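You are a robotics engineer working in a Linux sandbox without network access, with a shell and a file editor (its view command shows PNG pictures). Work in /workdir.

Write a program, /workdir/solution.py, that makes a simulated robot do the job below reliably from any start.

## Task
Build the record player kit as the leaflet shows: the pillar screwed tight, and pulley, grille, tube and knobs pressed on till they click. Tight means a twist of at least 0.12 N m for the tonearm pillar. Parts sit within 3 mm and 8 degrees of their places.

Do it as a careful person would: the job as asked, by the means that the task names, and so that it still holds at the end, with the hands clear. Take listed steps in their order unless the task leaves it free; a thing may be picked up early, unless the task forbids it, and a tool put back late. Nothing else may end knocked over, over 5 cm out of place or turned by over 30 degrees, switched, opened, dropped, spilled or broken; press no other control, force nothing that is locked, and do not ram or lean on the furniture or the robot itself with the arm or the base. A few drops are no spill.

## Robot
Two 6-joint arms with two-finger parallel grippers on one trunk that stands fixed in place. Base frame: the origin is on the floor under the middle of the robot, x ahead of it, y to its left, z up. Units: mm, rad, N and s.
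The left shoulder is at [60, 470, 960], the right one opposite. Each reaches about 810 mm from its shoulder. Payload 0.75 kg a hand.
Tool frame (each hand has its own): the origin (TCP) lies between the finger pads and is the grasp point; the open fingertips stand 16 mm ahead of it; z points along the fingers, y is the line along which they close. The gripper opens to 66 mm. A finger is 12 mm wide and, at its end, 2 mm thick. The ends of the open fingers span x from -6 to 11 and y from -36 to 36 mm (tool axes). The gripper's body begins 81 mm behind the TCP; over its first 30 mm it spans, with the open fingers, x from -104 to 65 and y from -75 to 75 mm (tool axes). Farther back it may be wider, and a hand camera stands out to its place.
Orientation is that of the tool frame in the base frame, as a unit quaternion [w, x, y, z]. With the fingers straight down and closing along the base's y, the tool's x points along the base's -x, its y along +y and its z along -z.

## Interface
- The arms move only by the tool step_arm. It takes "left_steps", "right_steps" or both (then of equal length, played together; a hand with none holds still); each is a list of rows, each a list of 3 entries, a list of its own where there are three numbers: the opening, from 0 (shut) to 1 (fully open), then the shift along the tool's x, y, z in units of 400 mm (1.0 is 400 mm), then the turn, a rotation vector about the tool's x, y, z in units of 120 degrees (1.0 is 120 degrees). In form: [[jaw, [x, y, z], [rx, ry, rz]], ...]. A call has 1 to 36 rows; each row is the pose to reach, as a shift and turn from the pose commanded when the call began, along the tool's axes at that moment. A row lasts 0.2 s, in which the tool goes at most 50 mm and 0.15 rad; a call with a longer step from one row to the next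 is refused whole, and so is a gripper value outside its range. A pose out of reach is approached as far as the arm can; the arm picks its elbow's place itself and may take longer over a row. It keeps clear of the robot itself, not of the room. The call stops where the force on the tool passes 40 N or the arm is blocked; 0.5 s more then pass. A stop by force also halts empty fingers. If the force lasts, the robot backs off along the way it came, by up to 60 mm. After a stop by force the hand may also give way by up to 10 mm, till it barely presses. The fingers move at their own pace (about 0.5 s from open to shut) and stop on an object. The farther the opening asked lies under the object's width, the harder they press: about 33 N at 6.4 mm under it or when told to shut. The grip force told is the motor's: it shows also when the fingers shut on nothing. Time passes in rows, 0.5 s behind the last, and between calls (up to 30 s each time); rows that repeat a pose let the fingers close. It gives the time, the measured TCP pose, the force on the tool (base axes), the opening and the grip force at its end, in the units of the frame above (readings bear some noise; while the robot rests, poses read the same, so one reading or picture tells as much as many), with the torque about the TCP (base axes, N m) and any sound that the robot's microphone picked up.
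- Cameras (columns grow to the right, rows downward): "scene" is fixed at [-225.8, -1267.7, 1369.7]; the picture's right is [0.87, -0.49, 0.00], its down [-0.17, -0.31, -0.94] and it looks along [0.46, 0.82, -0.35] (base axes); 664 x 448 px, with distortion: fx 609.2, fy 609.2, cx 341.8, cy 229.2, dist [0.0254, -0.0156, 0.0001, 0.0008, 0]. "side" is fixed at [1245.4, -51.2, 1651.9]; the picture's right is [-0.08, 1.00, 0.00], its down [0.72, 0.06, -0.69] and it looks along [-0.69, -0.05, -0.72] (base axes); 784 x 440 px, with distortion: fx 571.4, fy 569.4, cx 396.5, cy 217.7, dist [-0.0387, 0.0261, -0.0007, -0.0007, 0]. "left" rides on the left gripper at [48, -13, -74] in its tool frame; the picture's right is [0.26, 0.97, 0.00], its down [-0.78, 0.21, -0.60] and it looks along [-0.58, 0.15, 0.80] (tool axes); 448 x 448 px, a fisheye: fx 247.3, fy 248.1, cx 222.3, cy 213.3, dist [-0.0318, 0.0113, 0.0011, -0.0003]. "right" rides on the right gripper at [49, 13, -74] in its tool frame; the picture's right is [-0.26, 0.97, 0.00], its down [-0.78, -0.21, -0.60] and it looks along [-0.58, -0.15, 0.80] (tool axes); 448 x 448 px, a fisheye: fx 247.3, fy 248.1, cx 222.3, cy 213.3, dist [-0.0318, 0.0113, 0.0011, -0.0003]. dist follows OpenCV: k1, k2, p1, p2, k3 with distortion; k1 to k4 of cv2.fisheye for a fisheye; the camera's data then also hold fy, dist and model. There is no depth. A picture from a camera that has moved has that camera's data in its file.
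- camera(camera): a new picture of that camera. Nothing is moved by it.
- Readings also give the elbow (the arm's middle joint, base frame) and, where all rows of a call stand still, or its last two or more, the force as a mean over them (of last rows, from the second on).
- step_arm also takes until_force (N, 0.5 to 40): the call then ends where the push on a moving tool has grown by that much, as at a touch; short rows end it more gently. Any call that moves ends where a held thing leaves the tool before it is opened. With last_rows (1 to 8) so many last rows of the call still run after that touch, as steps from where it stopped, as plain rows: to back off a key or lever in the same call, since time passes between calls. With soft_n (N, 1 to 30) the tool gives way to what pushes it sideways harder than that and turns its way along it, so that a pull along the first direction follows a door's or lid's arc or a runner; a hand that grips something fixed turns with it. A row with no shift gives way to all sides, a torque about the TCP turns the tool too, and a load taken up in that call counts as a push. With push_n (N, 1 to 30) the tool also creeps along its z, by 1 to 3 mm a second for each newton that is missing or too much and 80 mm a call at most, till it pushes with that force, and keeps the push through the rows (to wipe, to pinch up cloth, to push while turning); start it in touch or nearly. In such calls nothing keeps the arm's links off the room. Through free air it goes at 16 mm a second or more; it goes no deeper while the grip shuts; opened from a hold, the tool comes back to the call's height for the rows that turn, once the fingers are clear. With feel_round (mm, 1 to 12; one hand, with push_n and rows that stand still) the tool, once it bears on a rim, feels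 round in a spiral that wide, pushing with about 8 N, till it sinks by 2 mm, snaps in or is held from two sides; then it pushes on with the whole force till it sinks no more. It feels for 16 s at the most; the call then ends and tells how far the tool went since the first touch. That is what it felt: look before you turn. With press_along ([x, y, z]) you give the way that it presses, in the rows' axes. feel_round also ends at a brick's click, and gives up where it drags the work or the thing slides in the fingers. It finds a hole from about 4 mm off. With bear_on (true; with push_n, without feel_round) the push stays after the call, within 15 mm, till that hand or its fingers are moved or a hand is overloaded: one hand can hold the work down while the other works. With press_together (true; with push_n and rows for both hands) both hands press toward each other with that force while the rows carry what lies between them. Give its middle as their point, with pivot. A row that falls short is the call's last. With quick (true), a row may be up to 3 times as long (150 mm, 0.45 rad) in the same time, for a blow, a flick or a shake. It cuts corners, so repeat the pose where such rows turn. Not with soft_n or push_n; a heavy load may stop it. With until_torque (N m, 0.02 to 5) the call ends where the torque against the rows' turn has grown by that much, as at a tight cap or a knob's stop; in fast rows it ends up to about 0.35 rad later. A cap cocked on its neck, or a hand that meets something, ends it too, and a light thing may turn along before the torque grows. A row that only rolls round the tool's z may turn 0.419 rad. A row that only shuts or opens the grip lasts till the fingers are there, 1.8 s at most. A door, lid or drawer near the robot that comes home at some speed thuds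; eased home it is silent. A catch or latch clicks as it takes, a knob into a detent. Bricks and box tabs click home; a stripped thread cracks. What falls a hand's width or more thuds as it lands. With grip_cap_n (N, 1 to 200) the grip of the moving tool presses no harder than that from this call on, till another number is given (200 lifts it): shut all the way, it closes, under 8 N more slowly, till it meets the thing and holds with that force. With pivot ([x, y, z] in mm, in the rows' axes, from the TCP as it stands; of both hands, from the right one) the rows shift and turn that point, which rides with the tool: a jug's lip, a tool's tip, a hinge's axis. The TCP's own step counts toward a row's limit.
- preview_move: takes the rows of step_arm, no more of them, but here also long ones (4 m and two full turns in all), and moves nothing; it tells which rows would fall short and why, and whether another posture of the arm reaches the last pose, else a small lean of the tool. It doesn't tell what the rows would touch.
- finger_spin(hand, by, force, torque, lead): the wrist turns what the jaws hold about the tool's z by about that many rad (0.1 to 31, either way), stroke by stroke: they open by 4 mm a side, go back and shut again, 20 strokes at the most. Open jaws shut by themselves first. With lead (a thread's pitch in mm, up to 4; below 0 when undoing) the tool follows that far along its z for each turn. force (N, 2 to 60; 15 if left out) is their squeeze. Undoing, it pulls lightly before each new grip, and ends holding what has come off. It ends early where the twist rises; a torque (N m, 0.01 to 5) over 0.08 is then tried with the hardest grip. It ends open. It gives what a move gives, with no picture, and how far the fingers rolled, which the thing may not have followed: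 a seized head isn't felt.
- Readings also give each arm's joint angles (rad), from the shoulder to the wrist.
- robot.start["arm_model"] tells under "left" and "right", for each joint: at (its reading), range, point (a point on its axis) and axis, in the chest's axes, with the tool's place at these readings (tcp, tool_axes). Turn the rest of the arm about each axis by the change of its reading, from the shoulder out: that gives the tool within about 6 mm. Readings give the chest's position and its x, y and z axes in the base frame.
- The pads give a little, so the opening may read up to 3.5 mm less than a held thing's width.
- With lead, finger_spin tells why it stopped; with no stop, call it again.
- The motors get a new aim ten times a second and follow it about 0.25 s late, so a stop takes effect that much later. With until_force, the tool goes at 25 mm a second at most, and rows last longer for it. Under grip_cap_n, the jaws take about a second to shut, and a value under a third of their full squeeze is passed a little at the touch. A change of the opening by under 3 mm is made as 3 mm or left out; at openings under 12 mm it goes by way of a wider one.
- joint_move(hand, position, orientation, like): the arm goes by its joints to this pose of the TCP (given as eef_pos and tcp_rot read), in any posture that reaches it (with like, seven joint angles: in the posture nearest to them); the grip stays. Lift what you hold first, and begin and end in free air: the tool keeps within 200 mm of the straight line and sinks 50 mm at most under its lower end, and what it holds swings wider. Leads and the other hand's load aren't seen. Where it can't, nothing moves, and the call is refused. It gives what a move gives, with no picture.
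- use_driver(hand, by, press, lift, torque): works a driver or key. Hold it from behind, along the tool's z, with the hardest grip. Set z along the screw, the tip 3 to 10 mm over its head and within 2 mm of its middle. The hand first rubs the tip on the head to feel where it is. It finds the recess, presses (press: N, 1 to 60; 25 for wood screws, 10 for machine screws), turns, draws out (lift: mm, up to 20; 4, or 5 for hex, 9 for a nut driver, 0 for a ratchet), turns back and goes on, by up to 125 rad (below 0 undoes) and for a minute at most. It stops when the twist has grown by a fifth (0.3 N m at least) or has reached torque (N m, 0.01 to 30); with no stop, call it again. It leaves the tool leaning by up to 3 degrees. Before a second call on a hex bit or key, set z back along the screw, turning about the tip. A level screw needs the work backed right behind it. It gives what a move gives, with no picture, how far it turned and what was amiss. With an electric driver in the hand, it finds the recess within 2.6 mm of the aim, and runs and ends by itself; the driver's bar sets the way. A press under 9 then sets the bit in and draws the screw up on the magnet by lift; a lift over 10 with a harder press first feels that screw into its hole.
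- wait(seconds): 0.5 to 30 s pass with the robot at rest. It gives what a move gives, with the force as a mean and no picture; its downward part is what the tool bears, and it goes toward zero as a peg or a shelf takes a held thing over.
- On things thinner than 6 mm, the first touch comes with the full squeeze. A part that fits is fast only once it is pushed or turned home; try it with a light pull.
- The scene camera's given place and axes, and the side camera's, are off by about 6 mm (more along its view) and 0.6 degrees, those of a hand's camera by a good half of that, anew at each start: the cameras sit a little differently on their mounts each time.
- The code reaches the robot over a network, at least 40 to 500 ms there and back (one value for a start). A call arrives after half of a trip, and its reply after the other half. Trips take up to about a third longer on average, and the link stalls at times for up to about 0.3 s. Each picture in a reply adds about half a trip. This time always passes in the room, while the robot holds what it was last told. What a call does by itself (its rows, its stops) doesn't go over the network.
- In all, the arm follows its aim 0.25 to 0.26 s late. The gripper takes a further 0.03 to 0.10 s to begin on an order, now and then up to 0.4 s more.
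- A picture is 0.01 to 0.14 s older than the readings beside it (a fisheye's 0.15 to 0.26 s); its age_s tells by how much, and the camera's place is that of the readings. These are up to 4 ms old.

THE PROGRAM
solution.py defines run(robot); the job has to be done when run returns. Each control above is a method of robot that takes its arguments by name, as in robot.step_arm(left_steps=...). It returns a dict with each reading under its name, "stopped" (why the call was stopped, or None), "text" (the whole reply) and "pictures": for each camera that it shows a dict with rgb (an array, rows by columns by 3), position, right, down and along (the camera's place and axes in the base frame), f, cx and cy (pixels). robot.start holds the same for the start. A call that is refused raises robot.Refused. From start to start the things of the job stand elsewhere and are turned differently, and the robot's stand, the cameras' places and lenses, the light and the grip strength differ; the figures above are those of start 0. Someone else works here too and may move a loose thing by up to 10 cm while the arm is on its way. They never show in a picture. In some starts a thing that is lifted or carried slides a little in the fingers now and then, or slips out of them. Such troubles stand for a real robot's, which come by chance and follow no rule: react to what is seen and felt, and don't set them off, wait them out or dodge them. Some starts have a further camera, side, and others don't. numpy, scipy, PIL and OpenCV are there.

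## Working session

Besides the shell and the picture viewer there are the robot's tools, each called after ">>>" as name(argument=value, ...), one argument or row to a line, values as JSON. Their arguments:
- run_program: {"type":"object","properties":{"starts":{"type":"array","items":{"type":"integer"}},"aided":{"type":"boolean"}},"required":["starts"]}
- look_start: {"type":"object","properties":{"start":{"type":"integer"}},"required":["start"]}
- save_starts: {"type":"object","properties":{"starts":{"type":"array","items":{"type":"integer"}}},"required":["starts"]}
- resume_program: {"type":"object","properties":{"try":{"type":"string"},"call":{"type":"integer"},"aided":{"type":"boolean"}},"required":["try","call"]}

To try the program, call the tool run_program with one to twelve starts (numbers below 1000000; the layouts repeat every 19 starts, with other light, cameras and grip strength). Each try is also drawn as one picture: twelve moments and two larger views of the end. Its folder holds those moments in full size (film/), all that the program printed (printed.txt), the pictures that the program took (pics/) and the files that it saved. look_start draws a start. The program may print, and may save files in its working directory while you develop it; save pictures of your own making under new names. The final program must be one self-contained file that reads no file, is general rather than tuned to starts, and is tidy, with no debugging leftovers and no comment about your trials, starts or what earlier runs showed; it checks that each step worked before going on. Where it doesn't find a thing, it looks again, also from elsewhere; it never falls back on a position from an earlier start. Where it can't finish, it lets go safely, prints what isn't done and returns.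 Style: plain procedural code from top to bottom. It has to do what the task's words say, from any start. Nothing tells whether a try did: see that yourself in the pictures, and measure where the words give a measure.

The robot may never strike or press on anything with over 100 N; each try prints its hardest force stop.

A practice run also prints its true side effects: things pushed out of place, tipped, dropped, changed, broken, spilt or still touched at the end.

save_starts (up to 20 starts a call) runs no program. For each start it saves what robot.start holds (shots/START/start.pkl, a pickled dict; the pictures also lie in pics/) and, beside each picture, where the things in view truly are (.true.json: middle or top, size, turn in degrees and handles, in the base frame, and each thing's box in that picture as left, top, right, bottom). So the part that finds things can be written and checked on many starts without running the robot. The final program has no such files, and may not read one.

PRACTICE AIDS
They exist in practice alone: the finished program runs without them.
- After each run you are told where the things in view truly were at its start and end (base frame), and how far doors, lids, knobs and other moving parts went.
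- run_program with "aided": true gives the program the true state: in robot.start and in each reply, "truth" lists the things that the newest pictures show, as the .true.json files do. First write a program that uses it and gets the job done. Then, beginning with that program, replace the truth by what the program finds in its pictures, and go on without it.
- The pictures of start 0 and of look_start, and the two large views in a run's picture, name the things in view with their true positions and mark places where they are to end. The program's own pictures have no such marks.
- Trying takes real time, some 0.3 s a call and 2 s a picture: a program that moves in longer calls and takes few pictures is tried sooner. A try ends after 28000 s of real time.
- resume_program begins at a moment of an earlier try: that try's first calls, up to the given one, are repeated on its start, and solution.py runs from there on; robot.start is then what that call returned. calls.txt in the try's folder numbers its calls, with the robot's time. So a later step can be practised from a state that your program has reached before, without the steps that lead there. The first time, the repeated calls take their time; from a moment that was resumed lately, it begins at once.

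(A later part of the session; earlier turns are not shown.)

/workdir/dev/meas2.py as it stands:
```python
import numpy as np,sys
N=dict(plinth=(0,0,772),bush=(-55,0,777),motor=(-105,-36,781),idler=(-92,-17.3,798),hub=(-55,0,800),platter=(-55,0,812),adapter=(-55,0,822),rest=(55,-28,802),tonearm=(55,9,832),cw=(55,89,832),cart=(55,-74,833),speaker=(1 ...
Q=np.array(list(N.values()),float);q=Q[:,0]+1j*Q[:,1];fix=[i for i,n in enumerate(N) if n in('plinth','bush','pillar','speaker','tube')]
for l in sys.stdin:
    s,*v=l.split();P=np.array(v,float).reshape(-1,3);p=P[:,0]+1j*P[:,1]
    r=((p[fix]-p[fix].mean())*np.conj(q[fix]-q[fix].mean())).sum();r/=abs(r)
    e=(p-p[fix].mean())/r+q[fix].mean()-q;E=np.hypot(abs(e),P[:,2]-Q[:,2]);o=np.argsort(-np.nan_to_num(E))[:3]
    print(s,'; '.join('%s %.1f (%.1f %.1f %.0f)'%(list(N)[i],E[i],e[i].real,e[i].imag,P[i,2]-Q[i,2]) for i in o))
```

>>> run_program(
  starts=[22800,22801,22803,22807,22810,22811,22812,22815],
)

```text
start 22800: the program ran to its end; ended at 2348 s after 1721 calls; force stops 1, the hardest at 42 N; side effects: none; picture: runs/061_start22800/film.png
truly, at the start (base frame, mm): player plinth middle [550.0, 70.0, 772.0], turned -90.0 degrees; brass bearing bush middle [514.0, 237.0, 752.0], turned -27.0 degrees; small motor middle [444.0, 231.0, 755.0], turned -3.0 degrees; rubber idler wheel middle [511.0, -314.0, 751.0], turned -91.0 degrees; drive hub middle [447.0, 339.0, 770.0], turned 48.0 degrees; turntable platter middle [600.0, 380.0, 765.0], turned 0.0 degrees; singles adapter middle [440.0, -333.0, 751.0], turned -90.0 degrees; forked arm rest middle [590.0, -210.0, 782.0], turned -90.0 degrees; tonearm middle [547.0, -145.0, 764.0], turned -90.0 degrees; counterweight middle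 [519.0, -92.0, 749.0], turned -11.0 degrees; pickup cartridge middle [569.0, -262.0, 758.0], turned -180.0 degrees; small speaker middle [724.0, -314.0, 755.0], turned 152.0 degrees; motor pulley middle [623.0, -220.0, 753.0], turned 31.0 degrees; tonearm pillar middle [690.0, -222.0, 757.0], turned 114.0 degrees; speaker grille middle [590.0, -333.0, 753.0], turned -90.0 degrees; amplifier tube middle [681.0, -156.0, 756.0], turned 51.0 degrees
truly, at the end (base frame, mm): player plinth middle [289.0, 39.0, 772.0], turned -91.0 degrees; small motor middle [254.0, 144.0, 781.0], turned -73.0 degrees; rubber idler wheel middle [273.0, 131.0, 798.0], turned -121.0 degrees; drive hub middle [289.0, 93.0, 800.0], turned -80.0 degrees; turntable platter middle [289.0, 93.0, 812.0], turned -150.0 degrees; singles adapter middle [290.0, 94.0, 822.0], turned 32.0 degrees; forked arm rest middle [260.0, -16.0, 802.0], turned -92.0 degrees; tonearm middle [297.0, -16.0, 832.0], turned -91.0 degrees; counterweight middle [377.0, -18.0, 832.0], turned -91.0 degrees; pickup cartridge middle [214.0, -14.0, 833.0], turned -91.0 degrees; small speaker middle [359.0, -75.0, 778.0], turned -106.0 degrees; motor pulley middle [254.0, 144.0, 797.0], turned 60.0 degrees; tonearm pillar middle [350.0, -17.0, 804.0], turned -46.0 degrees; speaker grille middle [359.0, -75.0, 788.0], turned 13.0 degrees; amplifier tube middle [292.0, -74.0, 804.0], turned -42.0 degrees; ribbed knob middle [203.0, -77.0, 793.0], turned 31.0 degrees
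Setback: the motor is not where it was
The record player is built.

start 22801: the program ran to its end; ended at 2963 s after 1699 calls; force stops 0; side effects: none; picture: runs/061_start22801/film.png
truly, at the start (base frame, mm): player plinth middle [551.0, -15.0, 772.0], turned -90.0 degrees; brass bearing bush middle [410.0, 390.0, 759.0], turned -152.0 degrees; small motor middle [556.0, 434.0, 755.0], turned -178.0 degrees; rubber idler wheel middle [515.0, -433.0, 751.0], turned -90.0 degrees; drive hub middle [398.0, 285.0, 765.0], turned 103.0 degrees; turntable platter middle [600.0, 280.0, 765.0], turned 0.0 degrees; singles adapter middle [504.0, -321.0, 753.0], turned 2.0 degrees; forked arm rest middle [590.0, -310.0, 782.0], turned -90.0 degrees; tonearm middle [547.0, -245.0, 764.0], turned -90.0 degrees; counterweight middle [628.0, -355.0, 758.0], turned -59.0 degrees; pickup cartridge middle [632.0, -304.0, 758.0], turned -6.0 degrees; small speaker middle [718.0, -394.0, 751.0], turned 104.0 degrees; motor pulley middle [716.0, -342.0, 747.0], turned 20.0 degrees; tonearm pillar middle [537.0, -372.0, 757.0], turned -173.0 degrees; speaker grille middle [590.0, -433.0, 753.0], turned -90.0 degrees; amplifier tube middle [720.0, -253.0, 750.0], turned 2.0 degrees
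truly, at the end (base frame, mm): player plinth middle [289.0, -22.0, 772.0], turned -89.0 degrees; brass bearing bush middle [288.0, 33.0, 777.0], turned 177.0 degrees; small motor middle [252.0, 83.0, 781.0], turned -130.0 degrees; rubber idler wheel middle [271.0, 70.0, 798.0], turned 36.0 degrees; drive hub middle [288.0, 33.0, 800.0], turned 12.0 degrees; turntable platter middle [288.0, 33.0, 812.0], turned 31.0 degrees; singles adapter middle [288.0, 33.0, 822.0], turned 111.0 degrees; forked arm rest middle [261.0, -78.0, 802.0], turned -89.0 degrees; tonearm middle [299.0, -78.0, 832.0], turned -89.0 degrees; counterweight middle [380.0, -76.0, 832.0], turned 91.0 degrees; pickup cartridge middle [216.0, -80.0, 833.0], turned 90.0 degrees; small speaker middle [362.0, -134.0, 778.0], turned -132.0 degrees; motor pulley middle [252.0, 83.0, 797.0], turned 115.0 degrees; tonearm pillar middle [351.0, -76.0, 804.0], turned -110.0 degrees; speaker grille middle [362.0, -133.0, 788.0], turned 28.0 degrees; amplifier tube middle [295.0, -134.0, 804.0], turned 56.0 degrees
Setback: the pillar is not where it was
The record player is built.

start 22803: the program ran to its end; ended at 2318 s after 1726 calls; force stops 0; side effects: none; picture: runs/061_start22803/film.png
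truly, at the start (base frame, mm): player plinth middle [550.0, -26.0, 772.0], turned -92.0 degrees; brass bearing bush middle [506.0, 450.0, 753.0], turned 101.0 degrees; small motor middle [370.0, 360.0, 755.0], turned 51.0 degrees; rubber idler wheel middle [721.0, -400.0, 745.0], turned 37.0 degrees; drive hub middle [470.0, 236.0, 770.0], turned -71.0 degrees; turntable platter middle [600.0, 280.0, 765.0], turned 0.0 degrees; singles adapter middle [410.0, -387.0, 751.0], turned 113.0 degrees; forked arm rest middle [590.0, -310.0, 782.0], turned -90.0 degrees; tonearm middle [547.0, -245.0, 764.0], turned -90.0 degrees; pickup cartridge middle [535.0, -361.0, 758.0], turned 10.0 degrees; small speaker middle [652.0, -392.0, 757.0], turned -10.0 degrees; motor pulley middle [520.0, -279.0, 753.0], turned 34.0 degrees; tonearm pillar middle [718.0, -289.0, 751.0], turned -1.0 degrees; speaker grille middle [564.0, -425.0, 753.0], turned 117.0 degrees; amplifier tube middle [705.0, -342.0, 755.0], turned -30.0 degrees; ribbed knob middle [420.0, -260.0, 754.0], turned 0.0 degrees
truly, at the end (base frame, mm): player plinth middle [289.0, -29.0, 772.0], turned -91.0 degrees; small motor middle [256.0, 77.0, 781.0], turned 11.0 degrees; rubber idler wheel middle [274.0, 64.0, 798.0], turned -166.0 degrees; drive hub middle [290.0, 26.0, 800.0], turned -29.0 degrees; turntable platter middle [290.0, 26.0, 812.0], turned 30.0 degrees; singles adapter middle [290.0, 26.0, 822.0], turned 129.0 degrees; forked arm rest middle [260.0, -84.0, 802.0], turned -91.0 degrees; tonearm middle [297.0, -84.0, 832.0], turned -91.0 degrees; counterweight middle [378.0, -85.0, 832.0], turned -91.0 degrees; pickup cartridge middle [215.0, -83.0, 833.0], turned -89.0 degrees; small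 speaker middle [358.0, -143.0, 778.0], turned 25.0 degrees; motor pulley middle [256.0, 77.0, 797.0], turned 73.0 degrees; tonearm pillar middle [350.0, -85.0, 804.0], turned 171.0 degrees; speaker grille middle [359.0, -143.0, 788.0], turned -83.0 degrees; amplifier tube middle [292.0, -141.0, 804.0], turned 6.0 degrees; ribbed knob middle [203.0, -144.0, 793.0], turned -7.0 degrees
Setback: the counterweight is not held as it should be
Setback: the grille is not where it was
The record player is built.

start 22807: the program ran to its end; ended at 3238 s after 1867 calls; force stops 0; side effects: none; picture: runs/061_start22807/film.png
truly, at the start (base frame, mm): player plinth middle [476.0, -34.0, 772.0], turned -174.0 degrees; brass bearing bush middle [502.0, 162.0, 759.0], turned 85.0 degrees; small motor middle [363.0, 219.0, 755.0], turned 101.0 degrees; rubber idler wheel middle [725.0, -335.0, 745.0], turned -46.0 degrees; drive hub middle [356.0, 308.0, 762.0], turned -52.0 degrees; turntable platter middle [600.0, 280.0, 765.0], turned 0.0 degrees; singles adapter middle [405.0, -467.0, 750.0], turned -104.0 degrees; forked arm rest middle [590.0, -310.0, 782.0], turned -90.0 degrees; tonearm middle [547.0, -245.0, 764.0], turned -90.0 degrees; counterweight middle [687.0, -255.0, 758.0], turned -56.0 degrees; pickup cartridge middle [705.0, -152.0, 748.0], turned 15.0 degrees; small speaker middle [665.0, -433.0, 758.0], turned -90.0 degrees; motor pulley middle [538.0, -382.0, 753.0], turned 32.0 degrees; tonearm pillar middle [626.0, -290.0, 757.0], turned -139.0 degrees; speaker grille middle [590.0, -433.0, 753.0], turned -90.0 degrees; amplifier tube middle [629.0, -359.0, 756.0], turned -168.0 degrees
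truly, at the end (base frame, mm): player plinth middle [337.0, -12.0, 772.0], turned -172.0 degrees; brass bearing bush middle [391.0, -4.0, 777.0], turned 60.0 degrees; small motor middle [436.0, 39.0, 781.0], turned -145.0 degrees; rubber idler wheel middle [425.0, 19.0, 798.0], turned 27.0 degrees; drive hub middle [391.0, -5.0, 800.0], turned -53.0 degrees; turntable platter middle [392.0, -5.0, 812.0], turned -142.0 degrees; singles adapter middle [391.0, -5.0, 822.0], turned -68.0 degrees; forked arm rest middle [279.0, 9.0, 802.0], turned -172.0 degrees; tonearm middle [284.0, -28.0, 832.0], turned -172.0 degrees; counterweight middle [295.0, -108.0, 832.0], turned 8.0 degrees; pickup cartridge middle [272.0, 55.0, 833.0], turned 9.0 degrees; small speaker middle [236.0, -98.0, 778.0], turned -43.0 degrees; motor pulley middle [436.0, 39.0, 797.0], turned -13.0 degrees; tonearm pillar middle [291.0, -81.0, 804.0], turned -68.0 degrees; speaker grille middle [236.0, -98.0, 788.0], turned -61.0 degrees; amplifier tube middle [227.0, -32.0, 804.0], turned -59.0 degrees
Setback: the adapter is not where it was
The record player is built.

start 22810: the program ran to its end; ended at 2488 s after 1820 calls; force stops 1, the hardest at 40 N; side effects: none; picture: runs/061_start22810/film.png
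truly, at the start (base frame, mm): player plinth middle [463.0, -19.0, 772.0], turned 12.0 degrees; brass bearing bush middle [562.0, 452.0, 753.0], turned 67.0 degrees; small motor middle [480.0, 341.0, 766.0], turned 1.0 degrees; rubber idler wheel middle [515.0, -433.0, 751.0], turned -90.0 degrees; drive hub middle [446.0, 265.0, 777.0], turned 85.0 degrees; turntable platter middle [596.0, 277.0, 765.0], turned 1.0 degrees; singles adapter middle [416.0, -422.0, 751.0], turned 135.0 degrees; forked arm rest middle [590.0, -310.0, 782.0], turned -90.0 degrees; tonearm middle [547.0, -245.0, 764.0], turned -90.0 degrees; counterweight middle [630.0, -350.0, 758.0], turned 64.0 degrees; pickup cartridge middle [536.0, -298.0, 758.0], turned -92.0 degrees; small speaker middle [665.0, -433.0, 758.0], turned -90.0 degrees; motor pulley middle [686.0, -357.0, 753.0], turned -99.0 degrees; tonearm pillar middle [689.0, -168.0, 751.0], turned -127.0 degrees; speaker grille middle [590.0, -433.0, 753.0], turned -90.0 degrees; amplifier tube middle [737.0, -252.0, 751.0], turned -126.0 degrees
truly, at the end (base frame, mm): player plinth middle [365.0, -42.0, 772.0], turned 14.0 degrees; brass bearing bush middle [311.0, -55.0, 777.0], turned 152.0 degrees; small motor middle [272.0, -101.0, 781.0], turned -53.0 degrees; rubber idler wheel middle [280.0, -79.0, 798.0], turned -69.0 degrees; drive hub middle [312.0, -55.0, 800.0], turned 7.0 degrees; turntable platter middle [312.0, -55.0, 812.0], turned -149.0 degrees; singles adapter middle [311.0, -55.0, 822.0], turned -95.0 degrees; forked arm rest middle [425.0, -56.0, 802.0], turned -166.0 degrees; tonearm middle [416.0, -20.0, 832.0], turned 13.0 degrees; counterweight middle [398.0, 58.0, 832.0], turned 13.0 degrees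; pickup cartridge middle [435.0, -101.0, 833.0], turned -167.0 degrees; small speaker middle [457.0, 55.0, 778.0], turned -75.0 degrees; motor pulley middle [272.0, -101.0, 797.0], turned 121.0 degrees; tonearm pillar middle [404.0, 32.0, 804.0], turned 38.0 degrees; speaker grille middle [457.0, 55.0, 788.0], turned -36.0 degrees; amplifier tube middle [473.0, -10.0, 804.0], turned -53.0 degrees
Setback: the pulley doesn't show in the fingers
Setback: the speaker doesn't go in
The record player is built.

start 22811: the program ran to its end; ended at 2322 s after 1694 calls; force stops 0; side effects: none; picture: runs/061_start22811/film.png
truly, at the start (base frame, mm): player plinth middle [555.0, 77.0, 772.0], turned -89.0 degrees; brass bearing bush middle [543.0, 499.0, 759.0], turned -2.0 degrees; small motor middle [461.0, 328.0, 766.0], turned 154.0 degrees; rubber idler wheel middle [515.0, -333.0, 751.0], turned -90.0 degrees; drive hub middle [431.0, 392.0, 777.0], turned 104.0 degrees; turntable platter middle [600.0, 380.0, 765.0], turned 0.0 degrees; singles adapter middle [408.0, -304.0, 751.0], turned 46.0 degrees; forked arm rest middle [590.0, -210.0, 782.0], turned -90.0 degrees; tonearm middle [547.0, -145.0, 764.0], turned -90.0 degrees; counterweight middle [693.0, -237.0, 758.0], turned -121.0 degrees; pickup cartridge middle [632.0, -280.0, 758.0], turned 78.0 degrees; small speaker middle [665.0, -333.0, 758.0], turned -90.0 degrees; motor pulley middle [532.0, -278.0, 753.0], turned -165.0 degrees; tonearm pillar middle [679.0, -192.0, 757.0], turned -124.0 degrees; speaker grille middle [590.0, -333.0, 753.0], turned -90.0 degrees; amplifier tube middle [652.0, -90.0, 750.0], turned -48.0 degrees
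truly, at the end (base frame, mm): player plinth middle [293.0, 43.0, 772.0], turned -90.0 degrees; brass bearing bush middle [292.0, 99.0, 777.0], turned -64.0 degrees; small motor middle [256.0, 147.0, 781.0], turned 68.0 degrees; rubber idler wheel middle [275.0, 136.0, 798.0], turned -123.0 degrees; drive hub middle [293.0, 99.0, 800.0], turned 57.0 degrees; turntable platter middle [293.0, 99.0, 812.0], turned 31.0 degrees; singles adapter middle [293.0, 99.0, 822.0], turned 23.0 degrees; forked arm rest middle [265.0, -11.0, 802.0], turned -90.0 degrees; tonearm middle [302.0, -11.0, 832.0], turned -90.0 degrees; counterweight middle [383.0, -12.0, 832.0], turned -90.0 degrees; pickup cartridge middle [219.0, -11.0, 834.0], turned 91.0 degrees; small speaker middle [366.0, -68.0, 778.0], turned -37.0 degrees; motor pulley middle [256.0, 147.0, 797.0], turned 141.0 degrees; tonearm pillar middle [355.0, -11.0, 804.0], turned -64.0 degrees; speaker grille middle [366.0, -68.0, 788.0], turned 16.0 degrees; amplifier tube middle [299.0, -69.0, 804.0], turned 23.0 degrees
The record player is built.

start 22812: the program ran to its end; ended at 2254 s after 1592 calls; force stops 1, the hardest at 40 N; side effects: none; picture: runs/061_start22812/film.png
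truly, at the start (base frame, mm): player plinth middle [550.0, 20.0, 772.0], turned -90.0 degrees; brass bearing bush middle [464.0, 415.0, 759.0], turned 160.0 degrees; small motor middle [449.0, 243.0, 767.0], turned -84.0 degrees; rubber idler wheel middle [515.0, -383.0, 751.0], turned -90.0 degrees; drive hub middle [436.0, 359.0, 770.0], turned 154.0 degrees; turntable platter middle [600.0, 344.0, 765.0], turned 6.0 degrees; singles adapter middle [454.0, -393.0, 751.0], turned 19.0 degrees; forked arm rest middle [590.0, -260.0, 782.0], turned -90.0 degrees; tonearm middle [547.0, -195.0, 764.0], turned -90.0 degrees; counterweight middle [671.0, -173.0, 758.0], turned -147.0 degrees; pickup cartridge middle [625.0, -240.0, 758.0], turned 169.0 degrees; small speaker middle [665.0, -383.0, 758.0], turned -90.0 degrees; motor pulley middle [515.0, -320.0, 753.0], turned -90.0 degrees; tonearm pillar middle [595.0, -149.0, 751.0], turned 80.0 degrees; speaker grille middle [590.0, -383.0, 753.0], turned -90.0 degrees; amplifier tube middle [563.0, -307.0, 757.0], turned 56.0 degrees
truly, at the end (base frame, mm): player plinth middle [293.0, -7.0, 772.0], turned -90.0 degrees; brass bearing bush middle [293.0, 49.0, 777.0], turned 115.0 degrees; small motor middle [258.0, 98.0, 781.0], turned -40.0 degrees; rubber idler wheel middle [277.0, 85.0, 798.0], turned -150.0 degrees; drive hub middle [294.0, 49.0, 800.0], turned 136.0 degrees; turntable platter middle [294.0, 48.0, 812.0], turned -151.0 degrees; singles adapter middle [294.0, 49.0, 822.0], turned 72.0 degrees; forked arm rest middle [265.0, -62.0, 802.0], turned -91.0 degrees; tonearm middle [303.0, -62.0, 832.0], turned -90.0 degrees; counterweight middle [384.0, -62.0, 832.0], turned 90.0 degrees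; pickup cartridge middle [219.0, -62.0, 833.0], turned -91.0 degrees; small speaker middle [365.0, -119.0, 778.0], turned -30.0 degrees; motor pulley middle [258.0, 98.0, 797.0], turned 5.0 degrees; tonearm pillar middle [355.0, -62.0, 804.0], turned -160.0 degrees; speaker grille middle [365.0, -119.0, 788.0], turned 24.0 degrees; amplifier tube middle [298.0, -119.0, 804.0], turned -41.0 degrees
Setback: the pillar is not where it was
The record player is built.

start 22815: the program ran to its end; ended at 2868 s after 1781 calls; force stops 0; side effects: none; picture: runs/061_start22815/film.png
truly, at the start (base frame, mm): player plinth middle [550.0, 20.0, 772.0], turned -90.0 degrees; brass bearing bush middle [463.0, 405.0, 759.0], turned 47.0 degrees; small motor middle [619.0, 195.0, 755.0], turned -159.0 degrees; rubber idler wheel middle [531.0, -358.0, 751.0], turned 57.0 degrees; drive hub middle [388.0, 340.0, 766.0], turned -106.0 degrees; turntable platter middle [588.0, 340.0, 765.0], turned 1.0 degrees; singles adapter middle [405.0, -378.0, 751.0], turned -24.0 degrees; forked arm rest middle [590.0, -260.0, 782.0], turned -90.0 degrees; tonearm middle [547.0, -195.0, 764.0], turned -90.0 degrees; counterweight middle [629.0, -142.0, 749.0], turned -4.0 degrees; pickup cartridge middle [555.0, -266.0, 758.0], turned 0.0 degrees; small speaker middle [665.0, -383.0, 758.0], turned -90.0 degrees; motor pulley middle [709.0, -227.0, 747.0], turned 117.0 degrees; tonearm pillar middle [632.0, -310.0, 757.0], turned 146.0 degrees; speaker grille middle [590.0, -383.0, 753.0], turned -90.0 degrees; amplifier tube middle [727.0, -321.0, 751.0], turned -66.0 degrees
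truly, at the end (base frame, mm): player plinth middle [299.0, 18.0, 772.0], turned -91.0 degrees; brass bearing bush middle [300.0, 73.0, 777.0], turned -3.0 degrees; small motor middle [265.0, 124.0, 781.0], turned -136.0 degrees; rubber idler wheel middle [283.0, 110.0, 798.0], turned -134.0 degrees; drive hub middle [300.0, 73.0, 800.0], turned 180.0 degrees; turntable platter middle [300.0, 72.0, 812.0], turned -137.0 degrees; singles adapter middle [300.0, 72.0, 822.0], turned -161.0 degrees; forked arm rest middle [270.0, -37.0, 802.0], turned -92.0 degrees; tonearm middle [308.0, -37.0, 832.0], turned -91.0 degrees; counterweight middle [388.0, -38.0, 832.0], turned -91.0 degrees; pickup cartridge middle [225.0, -36.0, 833.0], turned -90.0 degrees; small speaker middle [369.0, -95.0, 778.0], turned 4.0 degrees; motor pulley middle [265.0, 124.0, 797.0], turned -150.0 degrees; tonearm pillar middle [360.0, -38.0, 804.0], turned -73.0 degrees; speaker grille middle [370.0, -95.0, 788.0], turned 20.0 degrees; amplifier tube middle [303.0, -94.0, 804.0], turned 46.0 degrees
Setback: the platter is not held as it should be
Setback: the counterweight doesn't go in
The record player is built.
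```

```bash
cd /workdir && sed -e "s/'plinth','bush','pillar'/'plinth','motor','pillar'/" dev/meas2.py > dev/meas3.py && python dev/meas3.py <<'E'
22800 289 39 772 nan nan nan 254 144 781 273 131 798 289 93 800 289 93 812 290 94 822 260 -16 802 297 -16 832 377 -18 832 214 -14 833 359 -75 778 254 144 797 350 -17 804 359 -75 788 292 -74 804
22801 289 -22 772 288 33 777 252 83 781 271 70 798 288 33 800 288 33 812 288 33 822 261 -78 802 299 -78 832 380 -76 832 216 -80 833 362 -134 778 252 83 797 351 -76 804 362 -133 788 295 -134 804
22803 289 -29 772 nan nan nan 256 77 781 274 64 798 290 26 800 290 26 812 290 26 822 260 -84 802 297 -84 832 378 -85 832 215 -83 833 358 -143 778 256 77 797 350 -85 804 359 -143 788 292 -141 804
22807 337 -12 772 391 -4 777 436 39 781 425 19 798 391 -5 800 392 -5 812 391 -5 822 279 9 802 284 -28 832 295 -108 832 272 55 833 236 -98 778 436 39 797 291 -81 804 236 -98 788 227 -32 804
22810 365 -42 772 311 -55 777 272 -101 781 280 -79 798 312 -55 800 312 -55 812 311 -55 822 425 -56 802 416 -20 832 398 58 832 435 -101 833 457 55 778 272 -101 797 404 32 804 457 55 788 473 -10 804
22811 293 43 772 292 99 777 256 147 781 275 136 798 293 99 800 293 99 812 293 99 822 265 -11 802 302 -11 832 383 -12 832 219 -11 834 366 -68 778 256 147 797 355 -11 804 366 -68 788 299 -69 804
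22812 293 -7 772 293 49 777 258 98 781 277 85 798 294 49 800 294 48 812 294 49 822 265 -62 802 303 -62 832 384 -62 832 219 -62 833 365 -119 778 258 98 797 355 -62 804 365 -119 788 298 -119 804
22815 299 18 772 300 73 777 265 124 781 283 110 798 300 73 800 300 72 812 300 72 822 270 -37 802 308 -37 832 388 -38 832 225 -36 833 369 -95 778 265 124 797 360 -38 804 370 -95 788 303 -94 804
E
python dev/ends.py 061; cmp solution.py runs/061_start22800/solution.py && echo "same as tested"; cat runs/06[01]_*/printed.txt | sed -E 's/the (knob [12]|[a-z]+) (is|does|could|has)/X \2/; s/missed the .*/missed X/' | sort | uniq -c; grep -l "not held" runs/06[01]_*/printed.txt | wc -l
```

```text
22800 cart 1.4 (-1.4 0.1 0); adapter 0.7 (-0.5 0.5 0); platter 0.7 (0.5 -0.5 0)
22801 cart 2.5 (2.4 0.6 0); cw 1.7 (-0.2 1.6 0); tonearm 1.3 (1.1 0.6 0)
22803 cw 1.6 (-1.1 1.1 0); cart 1.4 (0.9 1.1 0); rest 0.8 (0.8 0.1 0)
22807 platter 1.2 (-0.4 1.1 0); hub 1.1 (0.6 1.0 0); adapter 1.1 (0.6 1.0 0)
22810 cart 1.4 (-1.4 -0.4 0); idler 1.1 (0.3 1.0 0); adapter 1.0 (-0.9 -0.3 0)
22811 cart 2.1 (-1.8 -0.4 1); rest 1.4 (-1.3 -0.4 0); idler 1.3 (-1.2 0.5 0)
22812 cw 1.9 (-0.2 1.9 0); bush 1.1 (-0.9 -0.5 0); adapter 1.1 (-0.9 0.5 0)
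22815 adapter 1.1 (1.1 -0.1 0); platter 1.1 (1.1 -0.1 0); cw 0.8 (-0.3 0.7 0)
same as tested
      1 Setback: X couldn't be taken as it lay
      3 Setback: X doesn't go in
      1 Setback: X doesn't show in the fingers
      8 Setback: X is not held as it should be
     17 Setback: X is not where it was
      1 Setback: X is upside down
      4 Setback: the fingers missed X
     20 The record player is built.
5
```

View /workdir/v/a.png

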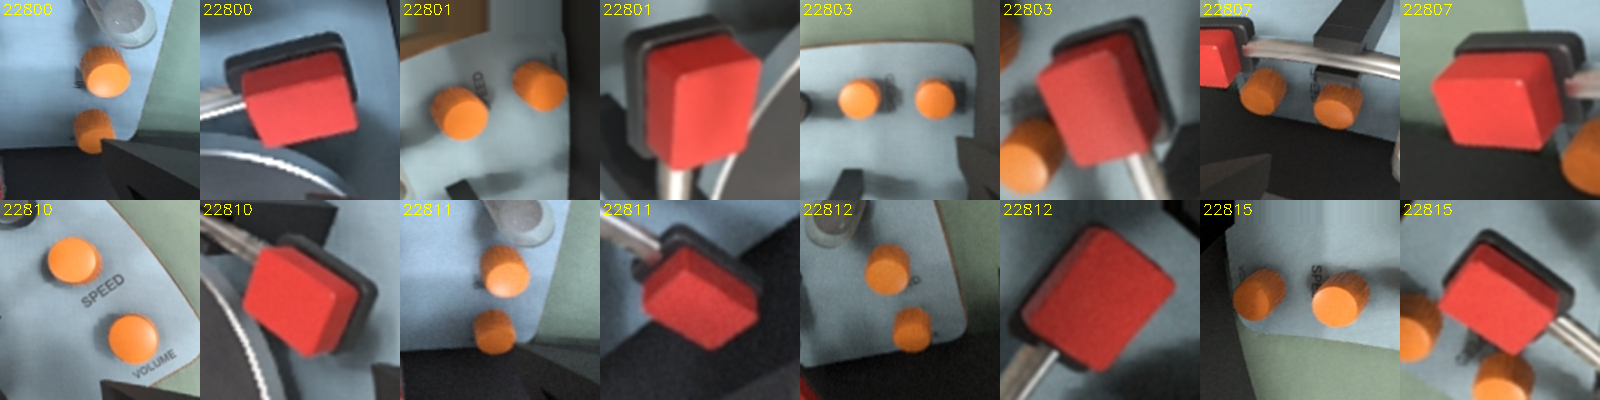

